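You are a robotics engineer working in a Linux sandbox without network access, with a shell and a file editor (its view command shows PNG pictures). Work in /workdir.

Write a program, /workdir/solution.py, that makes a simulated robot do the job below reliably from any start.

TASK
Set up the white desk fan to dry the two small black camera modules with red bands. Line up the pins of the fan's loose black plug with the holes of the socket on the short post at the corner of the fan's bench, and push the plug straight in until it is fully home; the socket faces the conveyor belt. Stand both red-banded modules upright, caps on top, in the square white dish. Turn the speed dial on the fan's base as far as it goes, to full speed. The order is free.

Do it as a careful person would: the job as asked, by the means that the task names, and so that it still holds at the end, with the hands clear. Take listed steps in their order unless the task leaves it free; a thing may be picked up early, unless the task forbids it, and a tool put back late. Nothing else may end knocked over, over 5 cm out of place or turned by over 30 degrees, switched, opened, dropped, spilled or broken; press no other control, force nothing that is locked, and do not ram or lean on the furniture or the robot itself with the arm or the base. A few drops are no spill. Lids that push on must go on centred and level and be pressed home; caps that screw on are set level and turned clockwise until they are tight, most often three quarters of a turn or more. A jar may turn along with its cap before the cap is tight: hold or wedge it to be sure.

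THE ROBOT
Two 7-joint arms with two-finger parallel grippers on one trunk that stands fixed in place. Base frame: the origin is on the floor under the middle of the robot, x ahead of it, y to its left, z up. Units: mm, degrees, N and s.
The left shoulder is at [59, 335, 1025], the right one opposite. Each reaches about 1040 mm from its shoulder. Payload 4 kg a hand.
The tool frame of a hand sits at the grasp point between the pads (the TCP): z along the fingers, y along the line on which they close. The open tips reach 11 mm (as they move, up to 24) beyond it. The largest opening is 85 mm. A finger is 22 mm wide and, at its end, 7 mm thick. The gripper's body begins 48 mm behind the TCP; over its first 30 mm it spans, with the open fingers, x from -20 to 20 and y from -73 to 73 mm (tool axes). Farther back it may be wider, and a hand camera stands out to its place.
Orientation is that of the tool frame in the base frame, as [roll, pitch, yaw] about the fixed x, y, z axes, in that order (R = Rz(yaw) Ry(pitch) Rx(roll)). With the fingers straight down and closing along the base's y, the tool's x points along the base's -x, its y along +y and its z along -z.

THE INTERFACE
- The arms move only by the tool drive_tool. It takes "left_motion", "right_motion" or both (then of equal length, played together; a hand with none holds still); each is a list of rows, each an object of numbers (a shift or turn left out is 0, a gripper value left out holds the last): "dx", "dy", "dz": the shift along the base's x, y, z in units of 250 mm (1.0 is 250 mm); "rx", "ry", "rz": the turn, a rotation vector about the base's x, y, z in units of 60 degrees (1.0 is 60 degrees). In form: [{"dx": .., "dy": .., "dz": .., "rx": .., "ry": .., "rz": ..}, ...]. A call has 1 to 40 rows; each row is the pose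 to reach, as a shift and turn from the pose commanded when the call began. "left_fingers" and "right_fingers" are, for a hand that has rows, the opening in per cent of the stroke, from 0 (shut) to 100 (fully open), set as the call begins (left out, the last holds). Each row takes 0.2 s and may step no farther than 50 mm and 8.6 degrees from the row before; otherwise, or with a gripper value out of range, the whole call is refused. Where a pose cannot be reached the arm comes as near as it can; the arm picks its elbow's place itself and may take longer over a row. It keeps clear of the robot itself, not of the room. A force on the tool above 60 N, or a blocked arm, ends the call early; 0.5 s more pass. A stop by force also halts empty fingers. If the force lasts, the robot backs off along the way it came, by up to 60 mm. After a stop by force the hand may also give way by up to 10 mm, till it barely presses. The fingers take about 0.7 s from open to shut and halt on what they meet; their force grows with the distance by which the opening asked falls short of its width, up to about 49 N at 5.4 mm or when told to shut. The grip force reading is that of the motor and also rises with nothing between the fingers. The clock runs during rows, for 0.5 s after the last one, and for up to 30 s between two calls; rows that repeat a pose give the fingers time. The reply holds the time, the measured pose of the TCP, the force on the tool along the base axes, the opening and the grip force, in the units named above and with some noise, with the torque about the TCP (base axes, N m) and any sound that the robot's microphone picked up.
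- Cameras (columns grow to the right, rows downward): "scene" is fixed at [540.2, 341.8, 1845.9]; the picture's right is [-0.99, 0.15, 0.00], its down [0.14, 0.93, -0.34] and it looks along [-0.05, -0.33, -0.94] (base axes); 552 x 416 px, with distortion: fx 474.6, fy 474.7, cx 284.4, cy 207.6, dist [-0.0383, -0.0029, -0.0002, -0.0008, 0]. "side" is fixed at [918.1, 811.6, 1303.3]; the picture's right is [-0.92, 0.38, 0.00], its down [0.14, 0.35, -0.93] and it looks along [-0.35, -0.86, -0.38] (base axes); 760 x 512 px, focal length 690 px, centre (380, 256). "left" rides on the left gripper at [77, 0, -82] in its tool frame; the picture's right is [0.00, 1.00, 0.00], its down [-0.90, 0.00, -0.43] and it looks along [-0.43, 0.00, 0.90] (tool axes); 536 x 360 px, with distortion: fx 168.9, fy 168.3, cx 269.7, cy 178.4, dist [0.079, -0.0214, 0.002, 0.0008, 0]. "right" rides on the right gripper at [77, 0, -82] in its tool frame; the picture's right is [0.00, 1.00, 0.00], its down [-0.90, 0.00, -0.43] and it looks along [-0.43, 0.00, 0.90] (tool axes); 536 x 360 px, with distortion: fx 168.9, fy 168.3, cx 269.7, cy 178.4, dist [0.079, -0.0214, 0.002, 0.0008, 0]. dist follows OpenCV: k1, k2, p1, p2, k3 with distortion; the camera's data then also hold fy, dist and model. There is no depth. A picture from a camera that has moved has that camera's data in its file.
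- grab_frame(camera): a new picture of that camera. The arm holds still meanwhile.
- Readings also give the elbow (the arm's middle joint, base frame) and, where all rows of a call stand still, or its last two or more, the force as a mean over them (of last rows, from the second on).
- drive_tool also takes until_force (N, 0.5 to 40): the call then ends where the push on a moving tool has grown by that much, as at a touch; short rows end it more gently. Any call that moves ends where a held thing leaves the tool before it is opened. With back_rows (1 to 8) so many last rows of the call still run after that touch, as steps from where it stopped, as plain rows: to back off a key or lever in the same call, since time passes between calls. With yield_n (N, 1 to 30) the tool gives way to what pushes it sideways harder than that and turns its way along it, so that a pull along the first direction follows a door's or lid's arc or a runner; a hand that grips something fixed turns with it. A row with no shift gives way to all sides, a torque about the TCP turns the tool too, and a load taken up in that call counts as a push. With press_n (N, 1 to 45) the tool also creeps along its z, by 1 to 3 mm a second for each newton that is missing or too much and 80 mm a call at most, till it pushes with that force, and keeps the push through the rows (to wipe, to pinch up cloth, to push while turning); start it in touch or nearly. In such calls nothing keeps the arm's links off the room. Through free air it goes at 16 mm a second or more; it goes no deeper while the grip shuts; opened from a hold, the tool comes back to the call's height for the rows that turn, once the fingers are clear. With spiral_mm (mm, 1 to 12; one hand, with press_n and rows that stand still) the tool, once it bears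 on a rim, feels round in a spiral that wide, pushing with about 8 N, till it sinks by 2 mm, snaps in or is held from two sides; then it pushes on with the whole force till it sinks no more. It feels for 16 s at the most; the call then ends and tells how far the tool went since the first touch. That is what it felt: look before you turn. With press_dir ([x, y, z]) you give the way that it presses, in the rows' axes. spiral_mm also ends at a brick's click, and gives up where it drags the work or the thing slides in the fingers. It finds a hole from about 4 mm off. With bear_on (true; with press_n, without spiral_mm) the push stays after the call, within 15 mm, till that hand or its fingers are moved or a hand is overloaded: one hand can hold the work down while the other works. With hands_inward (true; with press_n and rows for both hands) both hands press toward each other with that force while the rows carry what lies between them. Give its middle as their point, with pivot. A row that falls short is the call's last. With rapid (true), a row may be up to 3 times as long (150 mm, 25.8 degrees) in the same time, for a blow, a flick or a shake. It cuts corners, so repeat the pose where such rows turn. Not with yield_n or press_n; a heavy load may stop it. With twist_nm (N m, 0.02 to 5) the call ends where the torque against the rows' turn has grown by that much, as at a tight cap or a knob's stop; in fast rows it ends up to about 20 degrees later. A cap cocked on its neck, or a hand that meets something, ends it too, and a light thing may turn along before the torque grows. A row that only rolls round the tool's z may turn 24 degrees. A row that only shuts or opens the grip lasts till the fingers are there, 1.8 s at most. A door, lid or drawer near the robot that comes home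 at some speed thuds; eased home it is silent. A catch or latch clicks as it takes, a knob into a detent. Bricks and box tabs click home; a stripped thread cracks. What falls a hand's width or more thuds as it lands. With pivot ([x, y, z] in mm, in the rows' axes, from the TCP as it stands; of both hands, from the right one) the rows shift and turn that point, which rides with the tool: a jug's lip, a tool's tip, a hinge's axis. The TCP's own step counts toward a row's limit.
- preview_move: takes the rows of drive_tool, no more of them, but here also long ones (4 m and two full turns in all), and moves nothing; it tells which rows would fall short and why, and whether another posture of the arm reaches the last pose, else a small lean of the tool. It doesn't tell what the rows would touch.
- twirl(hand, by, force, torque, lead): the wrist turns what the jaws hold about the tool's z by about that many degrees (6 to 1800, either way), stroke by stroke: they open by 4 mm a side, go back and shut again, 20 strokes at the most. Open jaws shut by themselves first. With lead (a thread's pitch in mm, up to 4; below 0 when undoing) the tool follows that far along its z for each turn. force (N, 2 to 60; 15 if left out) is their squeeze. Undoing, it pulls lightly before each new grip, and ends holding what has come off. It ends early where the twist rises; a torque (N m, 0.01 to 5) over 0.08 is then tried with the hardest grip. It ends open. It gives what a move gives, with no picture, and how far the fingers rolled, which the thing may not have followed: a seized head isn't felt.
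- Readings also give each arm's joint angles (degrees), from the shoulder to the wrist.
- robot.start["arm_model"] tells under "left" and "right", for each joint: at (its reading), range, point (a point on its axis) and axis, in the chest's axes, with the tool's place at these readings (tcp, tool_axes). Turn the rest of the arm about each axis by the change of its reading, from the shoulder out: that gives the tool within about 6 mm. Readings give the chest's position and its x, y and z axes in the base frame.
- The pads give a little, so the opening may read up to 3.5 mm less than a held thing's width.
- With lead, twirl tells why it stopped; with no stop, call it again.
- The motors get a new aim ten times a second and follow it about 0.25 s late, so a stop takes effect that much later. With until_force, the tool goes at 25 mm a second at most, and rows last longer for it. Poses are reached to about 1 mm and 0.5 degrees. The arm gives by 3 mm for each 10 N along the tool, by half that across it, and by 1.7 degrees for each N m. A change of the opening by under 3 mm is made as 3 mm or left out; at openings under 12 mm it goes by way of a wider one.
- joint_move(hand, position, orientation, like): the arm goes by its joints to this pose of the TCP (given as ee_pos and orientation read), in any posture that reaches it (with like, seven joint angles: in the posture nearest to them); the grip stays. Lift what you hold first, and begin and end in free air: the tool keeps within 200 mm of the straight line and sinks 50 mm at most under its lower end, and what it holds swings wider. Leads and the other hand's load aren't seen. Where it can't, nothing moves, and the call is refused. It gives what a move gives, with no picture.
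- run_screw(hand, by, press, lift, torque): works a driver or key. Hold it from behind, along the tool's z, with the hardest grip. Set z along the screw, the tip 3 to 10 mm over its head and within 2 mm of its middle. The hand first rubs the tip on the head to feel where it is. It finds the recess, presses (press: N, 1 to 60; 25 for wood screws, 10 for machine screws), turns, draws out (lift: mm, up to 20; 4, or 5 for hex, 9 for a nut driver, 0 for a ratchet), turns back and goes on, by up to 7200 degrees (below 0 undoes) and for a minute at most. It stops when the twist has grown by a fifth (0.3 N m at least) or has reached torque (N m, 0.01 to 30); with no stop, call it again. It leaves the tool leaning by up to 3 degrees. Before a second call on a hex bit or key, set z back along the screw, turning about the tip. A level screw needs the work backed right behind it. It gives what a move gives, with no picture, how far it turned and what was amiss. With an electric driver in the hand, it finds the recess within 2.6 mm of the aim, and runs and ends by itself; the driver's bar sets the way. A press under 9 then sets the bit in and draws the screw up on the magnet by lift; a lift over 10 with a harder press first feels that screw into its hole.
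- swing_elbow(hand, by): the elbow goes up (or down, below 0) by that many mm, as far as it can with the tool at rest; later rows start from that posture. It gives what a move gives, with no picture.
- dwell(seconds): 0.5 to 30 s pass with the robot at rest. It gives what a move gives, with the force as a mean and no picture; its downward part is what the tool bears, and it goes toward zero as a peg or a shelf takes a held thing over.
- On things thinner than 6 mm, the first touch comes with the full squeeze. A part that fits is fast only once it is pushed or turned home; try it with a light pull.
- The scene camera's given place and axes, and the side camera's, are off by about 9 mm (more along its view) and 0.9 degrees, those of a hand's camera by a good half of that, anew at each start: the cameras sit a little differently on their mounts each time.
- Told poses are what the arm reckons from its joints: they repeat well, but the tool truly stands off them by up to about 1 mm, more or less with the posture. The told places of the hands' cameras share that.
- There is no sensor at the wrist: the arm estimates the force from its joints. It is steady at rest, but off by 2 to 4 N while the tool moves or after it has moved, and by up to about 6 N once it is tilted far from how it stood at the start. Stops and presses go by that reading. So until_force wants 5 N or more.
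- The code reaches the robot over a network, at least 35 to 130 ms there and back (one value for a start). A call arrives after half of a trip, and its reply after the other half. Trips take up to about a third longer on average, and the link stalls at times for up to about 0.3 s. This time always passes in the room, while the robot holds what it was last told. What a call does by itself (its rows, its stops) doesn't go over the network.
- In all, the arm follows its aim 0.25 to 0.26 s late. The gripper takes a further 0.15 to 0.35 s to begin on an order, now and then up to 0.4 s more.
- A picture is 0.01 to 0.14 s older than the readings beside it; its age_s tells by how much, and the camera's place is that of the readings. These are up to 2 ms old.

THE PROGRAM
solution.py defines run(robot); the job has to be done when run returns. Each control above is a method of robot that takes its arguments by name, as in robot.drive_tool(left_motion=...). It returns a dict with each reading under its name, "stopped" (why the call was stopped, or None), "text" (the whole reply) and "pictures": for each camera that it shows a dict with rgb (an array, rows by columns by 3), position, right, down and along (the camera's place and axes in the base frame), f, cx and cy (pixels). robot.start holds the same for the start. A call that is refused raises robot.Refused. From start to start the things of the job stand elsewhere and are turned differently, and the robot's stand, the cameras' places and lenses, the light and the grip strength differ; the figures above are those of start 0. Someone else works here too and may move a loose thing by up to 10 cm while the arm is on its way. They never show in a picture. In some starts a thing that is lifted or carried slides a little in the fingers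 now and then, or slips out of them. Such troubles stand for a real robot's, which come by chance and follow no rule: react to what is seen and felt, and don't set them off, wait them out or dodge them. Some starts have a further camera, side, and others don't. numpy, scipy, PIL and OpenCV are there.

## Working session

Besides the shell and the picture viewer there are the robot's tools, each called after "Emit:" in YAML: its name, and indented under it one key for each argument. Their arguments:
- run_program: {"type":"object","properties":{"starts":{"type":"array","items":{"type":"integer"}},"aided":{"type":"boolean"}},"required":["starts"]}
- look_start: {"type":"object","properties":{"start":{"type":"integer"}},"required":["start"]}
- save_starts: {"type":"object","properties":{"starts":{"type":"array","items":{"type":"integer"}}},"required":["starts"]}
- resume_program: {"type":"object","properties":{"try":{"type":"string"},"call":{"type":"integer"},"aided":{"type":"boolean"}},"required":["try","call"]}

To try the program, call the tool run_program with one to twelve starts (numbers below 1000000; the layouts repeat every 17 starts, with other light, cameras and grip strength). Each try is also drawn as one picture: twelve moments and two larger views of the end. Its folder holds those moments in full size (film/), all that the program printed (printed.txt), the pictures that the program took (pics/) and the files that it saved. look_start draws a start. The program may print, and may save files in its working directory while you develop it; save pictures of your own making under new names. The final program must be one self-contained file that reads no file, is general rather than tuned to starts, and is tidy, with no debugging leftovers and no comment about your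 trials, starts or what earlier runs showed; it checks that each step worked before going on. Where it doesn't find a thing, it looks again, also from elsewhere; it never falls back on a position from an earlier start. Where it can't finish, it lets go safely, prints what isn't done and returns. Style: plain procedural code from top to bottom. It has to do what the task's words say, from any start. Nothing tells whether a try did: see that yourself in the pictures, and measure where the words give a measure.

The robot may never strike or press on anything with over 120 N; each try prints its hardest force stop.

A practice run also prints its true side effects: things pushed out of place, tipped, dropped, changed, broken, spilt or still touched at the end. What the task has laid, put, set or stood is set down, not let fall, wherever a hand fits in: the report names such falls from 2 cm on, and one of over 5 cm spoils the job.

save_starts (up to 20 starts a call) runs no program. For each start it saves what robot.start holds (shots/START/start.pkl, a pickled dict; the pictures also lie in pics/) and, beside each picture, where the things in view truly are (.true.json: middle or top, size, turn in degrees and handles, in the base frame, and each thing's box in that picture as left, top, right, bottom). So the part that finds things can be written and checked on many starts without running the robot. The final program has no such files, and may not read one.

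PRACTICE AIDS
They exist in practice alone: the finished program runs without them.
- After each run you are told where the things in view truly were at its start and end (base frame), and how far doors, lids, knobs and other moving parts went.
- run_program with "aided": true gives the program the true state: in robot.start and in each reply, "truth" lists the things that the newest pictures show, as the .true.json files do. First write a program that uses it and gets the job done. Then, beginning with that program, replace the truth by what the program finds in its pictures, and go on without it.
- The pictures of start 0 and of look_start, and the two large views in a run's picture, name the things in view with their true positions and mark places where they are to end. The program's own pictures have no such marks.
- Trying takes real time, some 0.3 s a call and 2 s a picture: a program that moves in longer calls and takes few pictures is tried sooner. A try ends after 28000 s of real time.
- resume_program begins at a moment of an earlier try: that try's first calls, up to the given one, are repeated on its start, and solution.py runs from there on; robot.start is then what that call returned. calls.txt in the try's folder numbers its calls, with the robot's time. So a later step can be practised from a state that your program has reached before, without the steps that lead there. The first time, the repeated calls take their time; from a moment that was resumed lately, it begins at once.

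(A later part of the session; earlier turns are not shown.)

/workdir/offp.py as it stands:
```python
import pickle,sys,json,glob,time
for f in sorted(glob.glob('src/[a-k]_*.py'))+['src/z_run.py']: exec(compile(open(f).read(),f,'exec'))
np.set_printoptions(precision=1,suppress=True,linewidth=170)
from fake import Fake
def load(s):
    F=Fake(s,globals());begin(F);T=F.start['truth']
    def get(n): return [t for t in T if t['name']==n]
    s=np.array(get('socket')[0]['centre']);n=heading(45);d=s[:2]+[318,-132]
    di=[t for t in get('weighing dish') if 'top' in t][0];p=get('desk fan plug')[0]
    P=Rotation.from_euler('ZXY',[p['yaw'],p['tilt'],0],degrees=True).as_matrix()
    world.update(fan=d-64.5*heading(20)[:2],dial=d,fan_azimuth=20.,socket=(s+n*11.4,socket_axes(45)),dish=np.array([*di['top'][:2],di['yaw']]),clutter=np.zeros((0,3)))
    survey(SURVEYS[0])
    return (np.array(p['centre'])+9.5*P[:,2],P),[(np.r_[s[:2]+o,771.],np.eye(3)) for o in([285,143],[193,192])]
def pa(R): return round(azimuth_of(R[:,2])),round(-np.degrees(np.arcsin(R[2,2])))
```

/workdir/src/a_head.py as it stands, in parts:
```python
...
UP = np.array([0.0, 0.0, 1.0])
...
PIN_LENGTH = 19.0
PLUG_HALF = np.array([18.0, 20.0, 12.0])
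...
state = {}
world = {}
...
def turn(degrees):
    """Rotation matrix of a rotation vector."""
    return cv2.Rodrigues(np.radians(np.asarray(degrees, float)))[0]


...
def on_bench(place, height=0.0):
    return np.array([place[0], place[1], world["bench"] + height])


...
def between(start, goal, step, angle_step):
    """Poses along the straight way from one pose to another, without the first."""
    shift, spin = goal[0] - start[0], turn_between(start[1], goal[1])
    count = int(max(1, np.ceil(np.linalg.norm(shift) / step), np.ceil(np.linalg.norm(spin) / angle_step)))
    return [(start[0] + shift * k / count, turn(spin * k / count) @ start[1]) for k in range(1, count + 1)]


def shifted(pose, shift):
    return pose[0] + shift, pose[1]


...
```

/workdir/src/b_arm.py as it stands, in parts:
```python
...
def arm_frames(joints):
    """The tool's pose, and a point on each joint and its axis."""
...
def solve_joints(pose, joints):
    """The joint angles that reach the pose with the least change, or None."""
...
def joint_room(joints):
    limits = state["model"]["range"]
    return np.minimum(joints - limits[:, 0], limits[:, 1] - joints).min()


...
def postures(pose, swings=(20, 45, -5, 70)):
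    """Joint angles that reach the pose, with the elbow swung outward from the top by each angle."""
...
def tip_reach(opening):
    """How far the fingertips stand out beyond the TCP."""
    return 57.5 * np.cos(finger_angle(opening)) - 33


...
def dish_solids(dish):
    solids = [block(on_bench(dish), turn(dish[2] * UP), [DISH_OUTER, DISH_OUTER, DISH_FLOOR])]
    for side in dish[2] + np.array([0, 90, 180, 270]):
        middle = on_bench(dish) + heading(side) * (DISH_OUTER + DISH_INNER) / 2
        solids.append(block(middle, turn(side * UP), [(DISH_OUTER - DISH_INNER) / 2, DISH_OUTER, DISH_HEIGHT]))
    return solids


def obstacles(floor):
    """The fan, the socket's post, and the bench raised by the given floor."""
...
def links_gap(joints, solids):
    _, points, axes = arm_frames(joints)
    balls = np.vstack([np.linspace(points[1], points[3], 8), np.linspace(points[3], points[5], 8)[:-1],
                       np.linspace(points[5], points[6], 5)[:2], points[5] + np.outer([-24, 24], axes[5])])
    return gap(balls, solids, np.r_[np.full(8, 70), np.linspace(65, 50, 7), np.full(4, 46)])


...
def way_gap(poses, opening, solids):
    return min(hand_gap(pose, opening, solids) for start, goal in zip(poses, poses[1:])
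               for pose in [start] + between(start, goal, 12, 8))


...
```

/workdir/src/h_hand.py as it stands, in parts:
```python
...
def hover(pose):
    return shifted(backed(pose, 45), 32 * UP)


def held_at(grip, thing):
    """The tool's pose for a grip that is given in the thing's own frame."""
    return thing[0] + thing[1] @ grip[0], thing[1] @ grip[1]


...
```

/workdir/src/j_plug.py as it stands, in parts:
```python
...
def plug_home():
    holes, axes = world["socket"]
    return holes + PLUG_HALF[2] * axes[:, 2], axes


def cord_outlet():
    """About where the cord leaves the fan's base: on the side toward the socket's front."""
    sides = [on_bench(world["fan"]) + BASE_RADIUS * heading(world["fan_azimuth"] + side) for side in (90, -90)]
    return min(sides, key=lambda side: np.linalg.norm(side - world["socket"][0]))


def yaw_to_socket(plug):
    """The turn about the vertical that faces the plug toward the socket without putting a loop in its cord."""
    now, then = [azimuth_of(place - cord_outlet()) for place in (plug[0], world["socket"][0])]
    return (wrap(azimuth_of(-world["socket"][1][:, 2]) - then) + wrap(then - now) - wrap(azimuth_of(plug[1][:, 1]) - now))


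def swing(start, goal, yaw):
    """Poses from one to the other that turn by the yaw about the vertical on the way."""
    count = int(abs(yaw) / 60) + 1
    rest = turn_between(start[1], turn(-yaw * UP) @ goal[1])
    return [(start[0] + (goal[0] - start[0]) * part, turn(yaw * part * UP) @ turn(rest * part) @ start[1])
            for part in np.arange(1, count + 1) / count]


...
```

View /workdir/start0/pics/000_scene.png

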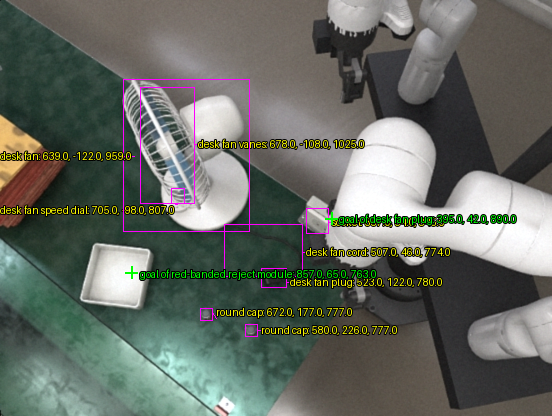

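View /workdir/start0/pics/000_side.png

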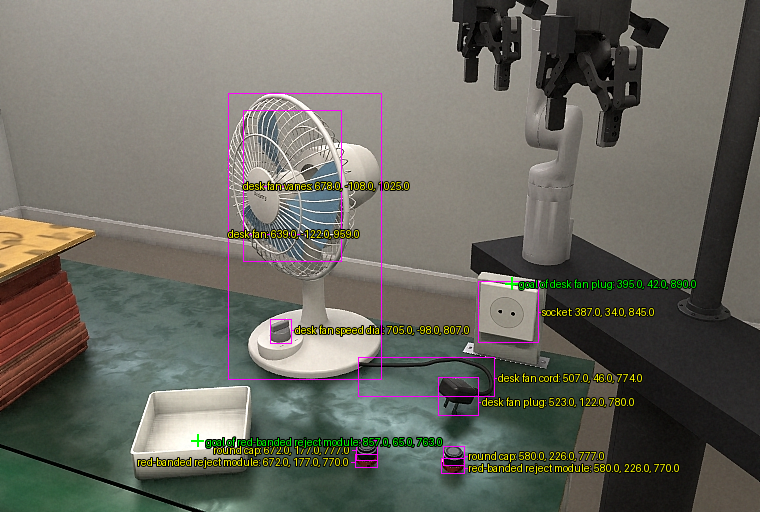

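```bash
cd /workdir && cat > p4.py <<'EOF'
exec(open('offp.py').read())
def why(joints,poses,solids):
    start = arm_frames(joints)[0];room=99
    for k,goal in enumerate(poses):
        for pose in between(start, goal, 30, 10):
            j = solve_joints(pose, joints)
            if j is None: return f'{k}:ik'
            joints=j;room=min(room,joint_room(j))
            if joint_room(joints)<3:
                L=state['model']['range'];return f'{k}:j{np.minimum(joints-L[:,0],L[:,1]-joints).argmin()+1}'
            if links_gap(joints, solids) < 10:return f'{k}:link'
        start = goal
    return f'OK{room:.0f}'
def plug_grip(lean, roll):
    axes = turn([-lean, 0, 0]) @ np.array([[0, 1, 0], [1, 0, 0], [0, 0, -1.0]]) @ turn([0,0,roll])
    tip = np.array([0, -3, 3.5 - PLUG_HALF[2] + 11 * abs(np.sin(np.radians(lean)))])
    return tip - axes[:, 2] * tip_reach(2 * PLUG_HALF[0]), axes
for s in map(int,sys.argv[1:]):
    plug,M=load(s);home = plug_home();outward, yaw = home[1][:, 2], yaw_to_socket(plug);solids = obstacles(0) + dish_solids(world["dish"]);print(s,round(yaw),(plug[0]-home[0])@home[1],pa(plug[1][:,[0,2,1]]))
    for lean,roll in itertools.product((10,22,35,48),(0,180)):
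        grip = plug_grip(lean,roll)
        spot=home[0]+105*outward+0.15*(cord_outlet()-home[0])*[1,1,0]-15*UP
        hang=turn([lean-90,0,0])
        staging = (spot, home[1] @ hang)
        lifted = (on_bench(plug[0], 62), plug[1])
        poses = [plug, lifted] + [(spot,turn(-yaw*UP)@staging[1])] * int(abs(yaw) > 100)
        poses += swing(poses[-1], staging, yaw) + [shifted(home, (PIN_LENGTH + 25) * outward), shifted(home, (PIN_LENGTH + 6) * outward)]
        way = [held_at(grip, pose) for pose in poses];way=[hover(way[0])]+way
        print('  ',lean,roll,pa(way[1][1]),[round(way_gap([a,b],40,solids)) for a,b in zip(way,way[1:])],' '.join(why(j,way[1:]+[held_at(grip,home)],solids) for j in postures(way[0],(-5,20,45,70,90))))
EOF
python p4.py 0 1 2 3 4 5 6 7 8 9 10 11 12 13 14 15 16
```

```text
0 218 [-31.6 -56.3 131.9] (7, -24)
   10 0 (7, 76) [19, 19, 53, 60, 60, 60, 57, 48, 29] 6:j7 5:j7 5:j5 5:j7 7:j5 4:j7 7:j5 4:j7 OK16
   10 180 (7, 76) [19, 19, 43, 55, 55, 59, 59, 5, 5] 7:j6 OK14 5:j5 OK24 5:j7 OK28 4:j7 OK16 4:j7
   22 0 (7, 88) [24, 24, 57, 60, 60, 60, 58, 48, 29] 6:j7 5:j7 4:j5 5:j7 6:j5 4:j7 7:j5 4:j7 OK19
   22 180 (7, 88) [24, 24, 57, 56, 57, 60, 60, 36, 29] 7:j6 OK18 4:j5 OK30 5:j7 OK34 4:j7 OK19 4:j7
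   35 0 (-173, 79) [24, 24, 57, 60, 60, 60, 59, 48, 29] 6:j7 2:j5 5:j7 3:j5 5:j7 6:j5 4:j7 7:j5 4:j7 OK15
   35 180 (-173, 79) [24, 24, 57, 57, 58, 60, 60, 48, 29] OK11 2:j5 OK24 3:j5 OK36 5:j7 OK28 4:j7 OK15 4:j7
   48 0 (-173, 66) [23, 23, 56, 60, 60, 60, 60, 48, 29] 6:j7 OK3 5:j7 5:j7 5:j5 4:j7 7:j5 4:j7 OK8
   48 180 (-173, 66) [23, 23, 56, 58, 58, 59, 59, 48, 29] OK13 6:j7 OK28 OK25 5:j7 OK17 4:j7 OK8 4:j7
1 35 [  5.3 -54.7 152.7] (-170, -11)
   10 0 (-170, 89) [24, 24, 55, 48, 29] OK20 OK34 3:j5 OK30 OK4 OK17 OK17 3:link 3:link
   10 180 (-170, 89) [24, 24, 55, 5, 5] OK20 OK34 3:j5 OK30 OK4 OK17 OK17 3:link 3:link
   22 0 (10, 79) [24, 24, 55, 48, 29] OK26 OK34 3:j5 OK34 OK15 OK22 OK22 OK11 OK11
   22 180 (10, 79) [24, 24, 55, 36, 29] OK30 OK34 3:j5 OK34 OK15 OK22 OK22 OK11 OK11
   35 0 (10, 66) [24, 24, 42, 48, 29] OK22 2:j5 OK24 OK4 OK24 OK24 OK24 OK24 OK9 OK9
   35 180 (10, 66) [24, 24, 55, 48, 29] OK22 2:j5 OK24 OK4 OK24 OK24 OK24 OK24 OK9 OK9
   48 0 (10, 53) [19, 20, 23, 48, 29] OK14 3:j5 OK15 OK12 OK16 OK16 OK16 OK16
   48 180 (10, 53) [23, 23, 55, 48, 29] OK11 3:j5 OK15 OK12 OK16 OK16 OK16 OK16
2 182 [ -9.8 -54.7 168.5] (43, -11)
   10 0 (43, 89) [24, 24, 55, 60, 60, 60, 57, 48, 29] 5:j7 5:j7 4:j5 4:j7 7:j5 4:j7 7:j5 4:j7 OK17
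   10 180 (43, 89) [24, 24, 55, 55, 59, 59, 60, 5, 5] 7:j6 OK11 4:j5 OK20 4:j7 OK23 4:j7 OK17 4:j7
   22 0 (-137, 79) [24, 24, 55, 60, 60, 60, 58, 48, 29] 5:j7 OK4 5:j7 3:j5 4:j7 6:j5 4:j7 7:j5 4:j7 OK21
   22 180 (-137, 79) [24, 24, 55, 56, 60, 60, 60, 36, 29] OK4 5:j7 OK15 3:j5 OK26 4:j7 OK30 4:j7 OK21 4:j7
   35 0 (-137, 66) [24, 24, 55, 60, 60, 60, 59, 48, 29] 5:j7 OK8 5:j7 4:j7 5:j5 4:j7 7:j5 4:j7 OK18
   35 180 (-137, 66) [24, 24, 55, 58, 60, 60, 60, 48, 29] OK11 5:j7 OK22 OK32 4:j7 OK29 4:j7 OK20 4:j7
   48 0 (-137, 53) [23, 23, 55, 60, 60, 60, 60, 48, 29] 5:j7 OK10 5:j7 2:j5 5:j7 5:j5 4:j7 7:j5 4:j7 OK14
   48 180 (-137, 53) [23, 23, 55, 58, 59, 59, 60, 48, 29] OK18 5:j7 OK26 2:j5 OK25 5:j7 OK21 4:j7 OK15 4:j7
3 235 [-26.  -57.6 145.2] (-10, -28)
   10 0 (-10, 72) [17, 17, 52, 60, 60, 60, 57, 48, 29] 6:j7 5:j7 5:j5 5:j7 7:j5 4:j7 7:j5 4:j7 OK17
   10 180 (-10, 72) [17, 17, 52, 55, 55, 59, 59, 5, 5] 7:j6 OK21 5:j5 OK30 5:j7 OK30 4:j7 OK17 4:j7
   22 0 (-10, 84) [21, 21, 56, 60, 60, 60, 58, 48, 29] 6:j7 5:j7 4:j5 5:j7 6:j5 4:j7 7:j5 4:j7 OK19
   22 180 (-10, 84) [21, 21, 56, 56, 56, 60, 60, 36, 29] OK5 OK23 4:j5 OK37 5:j7 OK34 4:j7 OK19 4:j7
   35 0 (170, 83) [23, 23, 57, 60, 60, 60, 59, 48, 29] 6:j7 5:j7 4:j5 5:j7 6:j5 4:j7 7:j5 4:j7 OK16
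   35 180 (170, 83) [23, 23, 58, 58, 58, 60, 60, 48, 29] OK5 OK27 4:j5 OK42 5:j7 OK29 4:j7 OK16 4:j7
   48 0 (170, 70) [22, 22, 47, 60, 60, 60, 60, 48, 29] 6:j7 2:j5 5:j7 3:j5 5:j7 5:j5 4:j7 7:j5 4:j7 OK8
   48 180 (170, 70) [22, 22, 57, 58, 58, 59, 59, 48, 29] OK4 2:j5 OK20 3:j5 OK28 5:j7 OK18 4:j7 OK8 4:j7
4 294 [-194.   -59.   306.1] (-69, -33)
   10 0 (-69, 67) [15, 15, 36, 60, 60, 60, 60, 57, 48, 29] 7:j7 3:j7 7:j7 6:j7 3:j7 6:j7 2:j7 5:j7 2:j7
   10 180 (-69, 67) [15, 15, 51, 60, 55, 55, 59, 59, 5, 5] 3:j7 7:j7 3:j7 3:j7 5:j5 2:j7 6:j7 2:j7 5:j7
   22 0 (-69, 79) [19, 19, 26, 60, 60, 60, 60, 58, 48, 29] 7:j7 3:j7 7:j7 3:j7 6:j7 2:j7 6:j7 2:j7 5:j7 2:j7
   22 180 (-69, 79) [19, 19, 55, 60, 56, 56, 60, 60, 36, 29] 3:j7 7:j7 3:j7 3:j5 2:j7 5:j5 2:j7 6:j7 2:j7 5:j7
   35 0 (111, 88) [23, 23, 8, 60, 60, 60, 60, 59, 48, 29] 
   35 180 (111, 88) [23, 23, 51, 60, 58, 58, 60, 60, 48, 29] 
   48 0 (111, 75) [22, 22, -9, 60, 60, 60, 60, 60, 48, 29] 
   48 180 (111, 75) [22, 22, 32, 60, 58, 58, 59, 59, 48, 29] 
5 22 [-23.5 -54.8 151.3] (-157, -14)
   10 0 (-157, 86) [23, 23, 55, 48, 29] OK12 OK21 3:j5 OK23 3:j5 OK20 OK20 OK12 OK12
   10 180 (-157, 86) [23, 23, 55, 5, 5] OK12 OK21 3:j5 OK23 3:j5 OK20 OK20 OK12 OK12
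   22 0 (23, 82) [24, 24, 56, 48, 29] OK21 OK30 3:j5 OK29 OK10 OK23 OK23 OK15 OK15
   22 180 (23, 82) [24, 24, 56, 36, 29] OK21 OK30 3:j5 OK29 OK10 OK23 OK23 OK15 OK15
   35 0 (23, 69) [24, 24, 35, 48, 29] OK33 2:j5 OK38 3:j5 OK33 OK22 OK25 OK25 OK11 OK11
   35 180 (23, 69) [24, 24, 56, 48, 29] OK33 2:j5 OK38 3:j5 OK33 OK22 OK25 OK25 OK11 OK11
   48 0 (23, 56) [2, 2, 17, 48, 29] OK38 3:j5 OK39 OK9 OK36 OK33 OK19 OK19
   48 180 (23, 56) [23, 23, 50, 48, 29] OK38 3:j5 OK39 OK9 OK36 OK33 OK19 OK19
6 53 [  5.4 -54.6 167.5] (172, -7)
   10 0 (-8, 87) [23, 23, 55, 48, 29] OK5 OK34 3:j5 OK31 3:j5 OK18 OK18 3:link 3:link
   10 180 (-8, 87) [23, 23, 55, 5, 5] OK18 OK34 3:j5 OK31 3:j5 OK18 OK18 3:link 3:link
   22 0 (-8, 75) [23, 23, 55, 48, 29] OK13 OK29 3:j5 OK29 OK14 OK23 OK23 OK12 OK12
   22 180 (-8, 75) [23, 23, 55, 36, 29] OK26 OK29 3:j5 OK29 OK14 OK23 OK23 OK12 OK12
   35 0 (-8, 62) [23, 23, 52, 48, 29] OK14 3:j5 OK16 OK4 OK16 OK16 OK16 OK16 OK14 OK14
   35 180 (-8, 62) [23, 23, 55, 48, 29] OK14 3:j5 OK16 OK4 OK16 OK16 OK16 OK16 OK14 OK14
   48 0 (-8, 49) [23, 23, 40, 48, 29] 
   48 180 (-8, 49) [23, 23, 54, 48, 29] 
7 67 [-183.9  -56.   252.2] (158, -19)
   10 0 (158, 81) [21, 21, 33, 48, 48, 29] 
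   10 180 (158, 81) [21, 21, 41, 48, 5, 5] 
   22 0 (-22, 87) [24, 24, 40, 52, 48, 29] 3:j5 OK9 4:j5 OK14 OK21 OK16 OK16
   22 180 (-22, 87) [24, 24, 40, 44, 36, 29] OK20 OK30 OK34 4:j5 OK27 OK15 OK16 OK16
   35 0 (-22, 74) [23, 23, 47, 56, 48, 29] OK8 3:j5 OK23 5:j5 OK31 OK28 OK21 OK21
   35 180 (-22, 74) [23, 23, 35, 43, 48, 29] OK27 OK39 3:j5 OK42 5:j5 OK34 OK28 OK21 OK21
   48 0 (-22, 61) [23, 23, 53, 57, 48, 29] 2:j7 OK12 OK27 4:j5 OK45 OK16 OK36 OK36 OK17 OK17
   48 180 (-22, 61) [23, 23, 38, 43, 48, 29] OK33 2:j7 OK49 4:j5 OK46 OK16 OK36 OK36 OK17 OK17
8 66 [ -1.9 -54.5 194.6] (159, -3)
   10 0 (-21, 83) [23, 23, 54, 58, 48, 29] OK22 4:j5 OK32 4:j5 OK19 OK19 5:link 5:link
   10 180 (-21, 83) [23, 23, 54, 59, 5, 5] OK16 OK33 4:j5 OK32 4:j5 OK19 OK19 5:link 5:link
   22 0 (-21, 71) [23, 23, 54, 59, 48, 29] 2:j7 OK9 OK27 4:j5 OK27 OK12 OK24 OK24 OK13 OK13
   22 180 (-21, 71) [23, 23, 54, 60, 36, 29] OK19 2:j7 OK27 4:j5 OK27 OK12 OK24 OK24 OK13 OK13
   35 0 (-21, 58) [23, 23, 54, 57, 48, 29] 3:j5 OK11 OK13 6:j5 OK13 OK13 OK13 OK13 OK13 OK13
   35 180 (-21, 58) [23, 23, 54, 60, 48, 29] 3:j5 OK11 OK13 5:j5 OK13 OK13 OK13 OK13 OK13 OK13
   48 0 (-21, 45) [23, 23, 49, 47, 48, 29] 
   48 180 (-21, 45) [23, 23, 54, 60, 48, 29] 
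9 242 [-54.4 -56.4 178.4] (-17, -25)
   10 0 (-17, 75) [19, 19, 52, 60, 60, 60, 60, 57, 48, 29] 7:j7 6:j7 5:j5 5:j7 7:j5 5:j7 8:j5 5:j7 OK13
   10 180 (-17, 75) [19, 19, 52, 55, 55, 59, 59, 60, 5, 5] 7:j7 OK13 5:j5 OK24 5:j7 OK30 5:j7 OK20 5:j7
   22 0 (-17, 87) [23, 23, 55, 60, 60, 60, 60, 58, 48, 29] 7:j7 6:j7 4:j5 6:j7 7:j5 5:j7 8:j5 5:j7 OK16
   22 180 (-17, 87) [23, 23, 57, 57, 56, 60, 60, 60, 36, 29] OK18 4:j5 OK30 6:j7 OK36 5:j7 OK20 5:j7
   35 0 (163, 80) [24, 24, 38, 60, 60, 60, 60, 59, 48, 29] 7:j7 6:j7 4:j5 6:j7 6:j5 5:j7 8:j5 5:j7 OK11
   35 180 (163, 80) [24, 24, 57, 58, 58, 60, 60, 60, 48, 29] OK11 4:j5 OK27 6:j7 OK24 5:j7 OK11 5:j7
   48 0 (163, 67) [23, 23, 30, 60, 60, 60, 60, 60, 48, 29] 7:j7 6:j7 4:j5 6:j7 6:j5 5:j7 8:j5
   48 180 (163, 67) [23, 23, 49, 58, 58, 59, 59, 60, 48, 29] OK7 4:j5 OK19 6:j7 OK10 5:j7
10 111 [-174.1  -54.8  249.4] (114, -15)
   10 0 (114, 85) [23, 23, 30, 60, 57, 48, 29] 3:j7 3:j7 4:j5 2:j7 5:j5 2:j7 OK11 2:j7 7:link
   10 180 (114, 85) [2, 7, -13, 59, 59, 5, 5] OK14 OK26 3:j7 OK26 2:j7 OK19 2:j7 7:link 2:j7
   22 0 (-66, 83) [24, 24, 46, 60, 58, 48, 29] 3:j7 2:j5 3:j7 3:j5 2:j7 5:j5 2:j7 OK11 2:j7 OK22
   22 180 (-66, 83) [21, 21, 8, 60, 60, 36, 29] OK19 2:j5 OK32 3:j7 OK42 2:j7 OK34 2:j7 OK21 2:j7
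   35 0 (-66, 70) [24, 24, 56, 60, 59, 48, 29] 3:j7 OK9 3:j7 2:j7 5:j5 2:j7 OK10 OK28
   35 180 (-66, 70) [24, 24, 22, 60, 60, 48, 29] OK23 3:j7 OK38 OK48 2:j7 OK43 2:j7 OK28
   48 0 (-66, 57) [23, 23, 55, 60, 60, 48, 29] 4:j7 OK18 3:j7 2:j5 2:j7 5:j5 2:j7 OK8 OK31
   48 180 (-66, 57) [23, 23, 38, 59, 59, 48, 29] OK27 4:j7 OK41 2:j5 OK49 2:j7 OK47 2:j7 OK32
11 133 [-62.3 -54.5 212.7] (92, -1)
   10 0 (-88, 81) [23, 23, 54, 60, 60, 57, 48, 29] 4:j7 OK5 3:j7 4:j5 3:j7 6:j5 2:j7 OK3 2:j7 OK17
   10 180 (-88, 81) [23, 23, 54, 60, 60, 60, 5, 5] OK7 4:j7 OK23 3:j7 OK34 3:j7 OK31 2:j7 OK17 2:j7
   22 0 (-88, 69) [23, 23, 54, 60, 60, 58, 48, 29] 4:j7 OK11 4:j7 3:j7 6:j5 3:j7 6:j5 2:j7 OK21
   22 180 (-88, 69) [23, 23, 54, 60, 60, 60, 36, 29] OK11 4:j7 OK26 OK39 3:j7 OK43 3:j7 OK31 2:j7
   35 0 (-88, 56) [22, 22, 54, 60, 60, 59, 48, 29] 4:j7 OK16 4:j7 2:j5 3:j7 4:j5 3:j7 6:j5 2:j7 OK15
   35 180 (-88, 56) [22, 22, 54, 60, 60, 60, 48, 29] OK16 4:j7 OK29 2:j5 OK42 3:j7 OK48 3:j7 OK37 2:j7
   48 0 (-88, 43) [22, 22, 54, 60, 60, 60, 48, 29] 4:j7 OK19 4:j7 2:j5 4:j7 3:j7 6:j5 3:j7 OK7
   48 180 (-88, 43) [22, 22, 54, 59, 59, 60, 48, 29] OK24 4:j7 OK34 2:j5 OK45 OK46 3:j7 OK35 3:j7
12 -31 [-65.4 -54.7  20.9] (-104, -13)
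   10 0 (-104, 87) [-6, -6, -3, 48, 29] OK28 2:j5 OK36 3:j5 OK23 OK15 OK12 OK6 3:link
   10 180 (-104, 87) [-6, -6, -3, 5, 5] OK28 2:j5 OK36 3:j5 OK17 OK15 OK6 OK12 3:link
   22 0 (76, 81) [-14, -14, -8, 48, 29] OK37 OK43 3:j5 OK30 OK13 OK17 OK3 4:link
   22 180 (76, 81) [-14, -14, -8, 36, 29] OK37 OK28 3:j5 OK13 OK21 OK3 OK17 4:link
   35 0 (76, 68) [-14, -13, -12, 48, 29] OK43 3:j5 OK37 3:j5 OK25 OK11 OK10 OK3
   35 180 (76, 68) [-14, -13, -12, 48, 29] OK40 3:j5 OK23 3:j5 OK11 OK25 OK3 OK10
   48 0 (76, 55) [-14, -14, -14, 48, 29] OK29 3:j5 OK22 OK8 OK11 OK11
   48 180 (76, 55) [-14, -14, -14, 48, 29] OK29 3:j5 OK21 OK8 OK11 OK11
13 65 [ 22.6 -54.5 140.6] (160, 0)
   10 0 (-20, 80) [22, 22, 54, 56, 48, 29] OK25 4:j5 OK28 4:j5 OK20 OK20 OK10 OK10
   10 180 (-20, 80) [22, 22, 54, 59, 5, 5] OK9 OK25 4:j5 OK28 4:j5 OK20 OK20 OK10 OK10
   22 0 (-20, 68) [22, 22, 49, 48, 48, 29] 2:j7 OK11 OK19 4:j5 OK20 OK13 OK20 OK20 OK15 OK15
   22 180 (-20, 68) [22, 22, 54, 59, 36, 29] OK11 2:j7 OK19 4:j5 OK20 OK13 OK20 OK20 OK15 OK15
   35 0 (-20, 55) [22, 22, 37, 37, 48, 29] 
   35 180 (-20, 55) [22, 22, 54, 60, 48, 29] 
   48 0 (-20, 42) [22, 22, 28, 26, 48, 29] 
   48 180 (-20, 42) [22, 22, 54, 59, 48, 29] 
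14 93 [-61.  -54.5 183.1] (132, -1)
   10 0 (-48, 81) [23, 23, 54, 58, 48, 29] 2:j7 OK6 2:j7 3:j5 4:j5 OK15 OK13 OK12 OK12
   10 180 (-48, 81) [23, 23, 54, 59, 5, 5] OK6 2:j7 OK21 2:j7 OK27 OK24 OK13 OK12 OK12
   22 0 (-48, 69) [23, 23, 54, 58, 48, 29] 2:j7 OK8 2:j7 3:j5 OK9 4:j5 OK21 OK19 OK20 OK20
   22 180 (-48, 69) [23, 23, 54, 60, 36, 29] OK8 2:j7 OK26 2:j7 OK34 4:j5 OK31 OK19 OK20 OK20
   35 0 (-48, 56) [22, 22, 54, 56, 48, 29] 3:j7 OK12 2:j7 OK7 OK26 4:j5 OK30 OK28 OK26 OK26
   35 180 (-48, 56) [22, 22, 54, 60, 48, 29] OK12 3:j7 OK19 2:j7 OK29 4:j5 OK30 OK28 OK26 OK26
   48 0 (-48, 43) [22, 22, 54, 50, 48, 29] 3:j5 OK13 2:j5 OK20 OK14 OK20 OK20 OK20 OK20
   48 180 (-48, 43) [22, 22, 54, 60, 48, 29] 3:j5 OK18 OK19 OK20 OK14 OK20 OK20 OK20 OK20
15 211 [ 36.9 -54.5  72.6] (14, -1)
   10 0 (-166, 81) [23, 23, 51, 60, 60, 60, 57, 48, 29] 5:j7 7:j6 5:j7 4:j5 5:j7 6:j5 4:j7 7:j5 4:j7 OK19
   10 180 (-166, 81) [23, 23, 41, 55, 57, 59, 60, 5, 5] 7:j6 5:j7 OK11 4:j5 OK21 5:j7 OK27 4:j7 OK19 4:j7
   22 0 (-166, 69) [23, 23, 54, 60, 60, 60, 58, 48, 29] 5:j7 OK4 5:j7 5:j7 5:j5 4:j7 7:j5 4:j7 OK17
   22 180 (-166, 69) [23, 23, 54, 56, 59, 60, 60, 36, 29] OK4 5:j7 OK15 OK26 5:j7 OK27 4:j7 OK17 4:j7
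   35 0 (-166, 56) [22, 22, 54, 60, 60, 60, 59, 48, 29] 5:j7 OK8 5:j7 5:j7 5:j5 4:j7 7:j5 4:j7 OK11
   35 180 (-166, 56) [22, 22, 54, 58, 60, 60, 60, 48, 29] OK11 5:j7 OK22 OK23 5:j7 OK18 4:j7 OK11 4:j7
   48 0 (-166, 43) [22, 22, 54, 60, 60, 60, 60, 48, 29] 
   48 180 (-166, 43) [22, 22, 54, 58, 59, 59, 60, 48, 29] 
16 128 [-218.6  -54.7  284.4] (97, -12)
   10 0 (97, 88) [23, 23, 32, 60, 60, 57, 48, 29] 
   10 180 (97, 88) [23, 23, -6, 59, 59, 60, 5, 5] 
   22 0 (-83, 80) [24, 24, 46, 60, 60, 58, 48, 29] 4:j7 2:j5 3:j7 3:j5 3:j7 6:j5 2:j7 6:j5 2:j7 OK24
   22 180 (-83, 80) [24, 24, 8, 60, 60, 60, 36, 29] OK16 2:j5 OK29 3:j5 OK31 3:j7 OK30 2:j7 OK24 2:j7
   35 0 (-83, 67) [24, 24, 55, 60, 60, 59, 48, 29] 4:j7 OK9 4:j7 3:j7 5:j5 3:j7 6:j5 2:j7 OK24
   35 180 (-83, 67) [24, 24, 18, 60, 60, 60, 48, 29] OK21 4:j7 OK34 OK45 3:j7 OK44 2:j7 OK32 2:j7
   48 0 (-83, 54) [23, 23, 55, 60, 60, 60, 48, 29] 4:j7 OK15 4:j7 2:j5 3:j7 4:j5 3:j7 6:j5 2:j7 OK18
   48 180 (-83, 54) [23, 23, 30, 59, 59, 60, 48, 29] OK27 4:j7 OK39 2:j5 OK49 3:j7 OK46 3:j7 OK38 2:j7
```

```bash
cd /workdir && grep -rh -i -B2 -A1 "snap" runs/*/printed.txt | head -40; ls runs/011_start1 runs/010_start0; head -c 1500 runs/010_start0/calls.txt; cat e_slip.py | head -70
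```

```text
in 1 44.7 [419.1, 64.9, 853.5] F [14.0, 21.3, 15.5] M [-0.66, 0.58, 0.06] w 35.9 48.1 q [-25, 88, -78, 80, 19, 76, 97] 
in -1 46.5 [418.7, 64.2, 852.8] F [17.8, 27.6, 17.4] M [-0.53, 0.56, -0.09] w 35.9 48.6 q [-25, 88, -78, 80, 20, 76, 97] 
in -3 48.3 [415.0, 61.1, 852.6] F [21.5, 31.9, 19.2] M [-0.28, 0.54, 0.01] w 35.9 48.3 q [-24, 88, -77, 81, 20, 75, 96]  heard: snap
in -5 49.9 [415.0, 61.0, 852.7] F [24.4, 37.1, 21.6] M [-0.09, 0.44, -0.21] w 35.9 48.3 q [-24, 88, -77, 81, 20, 75, 96] 
--
  File "solution.py", line 423, in run
    travel(q);brief('above');snap('a')
    ~~~~~~^^^
--
  File "solution.py", line 452, in run
    set_fingers(0);travel(q);snap('a')
                   ~~~~~~^^^
--
    [([677.0, 166.0, 773.0], 90)] [ 0.1  0.6 50.3]
14 0 width 24.0 38.7
lift 43.4 [673.0, 168.3, 845.6] F [0.5, -1.1, -0.2] M [0.08, 0.16, -0.19] w 23.6 39.3 q [19, 40, 9, 104, -75, 10, 79]  heard: snap
    [([671.0, 168.0, 816.0], 90), ([678.0, 167.0, 818.0], 90)] [ 0.6  0.6 45.5]
runs/010_start0:
calls.txt
film
film.png
log.pkl
pics
printed.txt
solution.py

runs/011_start1:
calls.txt
film
film.png
log.pkl
pics
printed.txt
solution.py
1 2.2 s drive_tool
2 5.9 s joint_move
3 9.5 s joint_move
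4 11.5 s drive_tool
5 13.7 s drive_tool
6 15.1 s drive_tool
7 15.2 s grab_frame
8 16.9 s drive_tool
9 18.9 s drive_tool
10 19.7 s drive_tool
11 19.8 s grab_frame
12 21.2 s drive_tool
13 23.2 s drive_tool
14 24.6 s drive_tool
15 24.7 s grab_frame
16 26.4 s drive_tool
17 28.4 s drive_tool
18 29.2 s drive_tool
19 29.3 s grab_frame
20 30.9 s drive_tool
21 32.9 s drive_tool
22 34.5 s drive_tool
23 34.5 s grab_frame
24 36.5 s drive_tool
25 38.5 s drive_tool
26 39.5 s drive_tool
27 39.6 s grab_frame
28 41.2 s drive_tool
29 43.4 s drive_tool
30 44.8 s drive_tool
31 44.9 s grab_frame
32 46.9 s drive_tool
33 48.9 s drive_tool
34 49.6 s drive_tool
35 49.8 s grab_frame
36 51.4 s drive_tool
37 53.3 s drive_tool
38 54.9 s drive_tool
39 55.2 s grab_frame
40 57.1 s drive_tool
41 59.1 s drive_tool
42 60.1 s drive_tool
43 60.2 s grab_frame
44 61.8 s drive_tool
45 63.8 s drive_tool
46 65.4 s drive_tool
47 65.5 s grab_frame
48 67.5 s drive_tool
49 69.5 s drive_tool
50 70.4 s drive_tool
51 70.5 s grab_frame
52 72.1 s drive_tool
53 74.3 s drive_tool
54 75.9 s drive_tool
55 76.0 s grab_frame
56 77.9 s drive_tool
57 79.8 s drive_tool
58 80.8 s drive_tool
59 80.9 s grab_frame
60 82.5 s drive_tool
61 84.7 s drive_tool
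62 86.3 s drive_tool
63 86.4 s grab_frame
64 88.2 s drive_tool
65 90.2 s drive_tool
66 91.0 s drive_tool
67 91.1 s grab_frame
68 92.9 s drive_tool
69 95.2 s drive_tool
70 96.7 s drive_tool
71 96.8 s grab_frame
72 98.7 s drive_tool
def module_grasp(foot,az,pitch,h,e=0):
    R=tool_axes(az,pitch);return foot+h*UP+e*heading(az)-R@[-11,0,24.2],R
def run(robot):
    begin(robot);T=robot.start['truth'];world_truth(T if isinstance(T,list) else T['things'])
    drive([(np.array([260,-380,1200.]),tool_pose('right')[1])],hand='right',step=45)
    m=world['modules'][0][0]
    def look(tag,*names):
        r=snap(tag,'left');L=[t for n in names for t in truth(r,n) if np.linalg.norm(np.array(t['centre'])-world['modules'][1][0])>20];print('   ',[(t['centre'],t['tilt']) for t in L],np.round(tool_pose()[0]-g[0],1));return L
    first=True
    for h,op in[(4,0),(4,21),(14,0)]:
        g=module_grasp(on_bench(m),-20,55,h)
        if first: travel(posture_for([backed(g,50),g],obstacles()));first=False
        drive([g],opening=40,step=10,rest=2);set_fingers(op);print(h,op,'width',opening_now(),state['reading']['left_gripper_force'])
        s=drive([shifted(g,46*UP)],step=12,rest=1);brief('lift');look('h','round cap','red-banded reject module')
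        if not s: s=drive([shifted(g,46*UP+[90,0,0]),shifted(g,46*UP)],step=20,rest=1);brief('carry');look('h','round cap','red-banded reject module')
        if not s: s=drive([shifted(g,-6*UP)],step=5,until_force=5);print('   down',tool_pose()[0]-g[0],force_now())
        set_fingers(38);drive([shifted(g,50*UP)]);L=look('k','red-banded reject module');m=np.array(L[0]['centre'])
```

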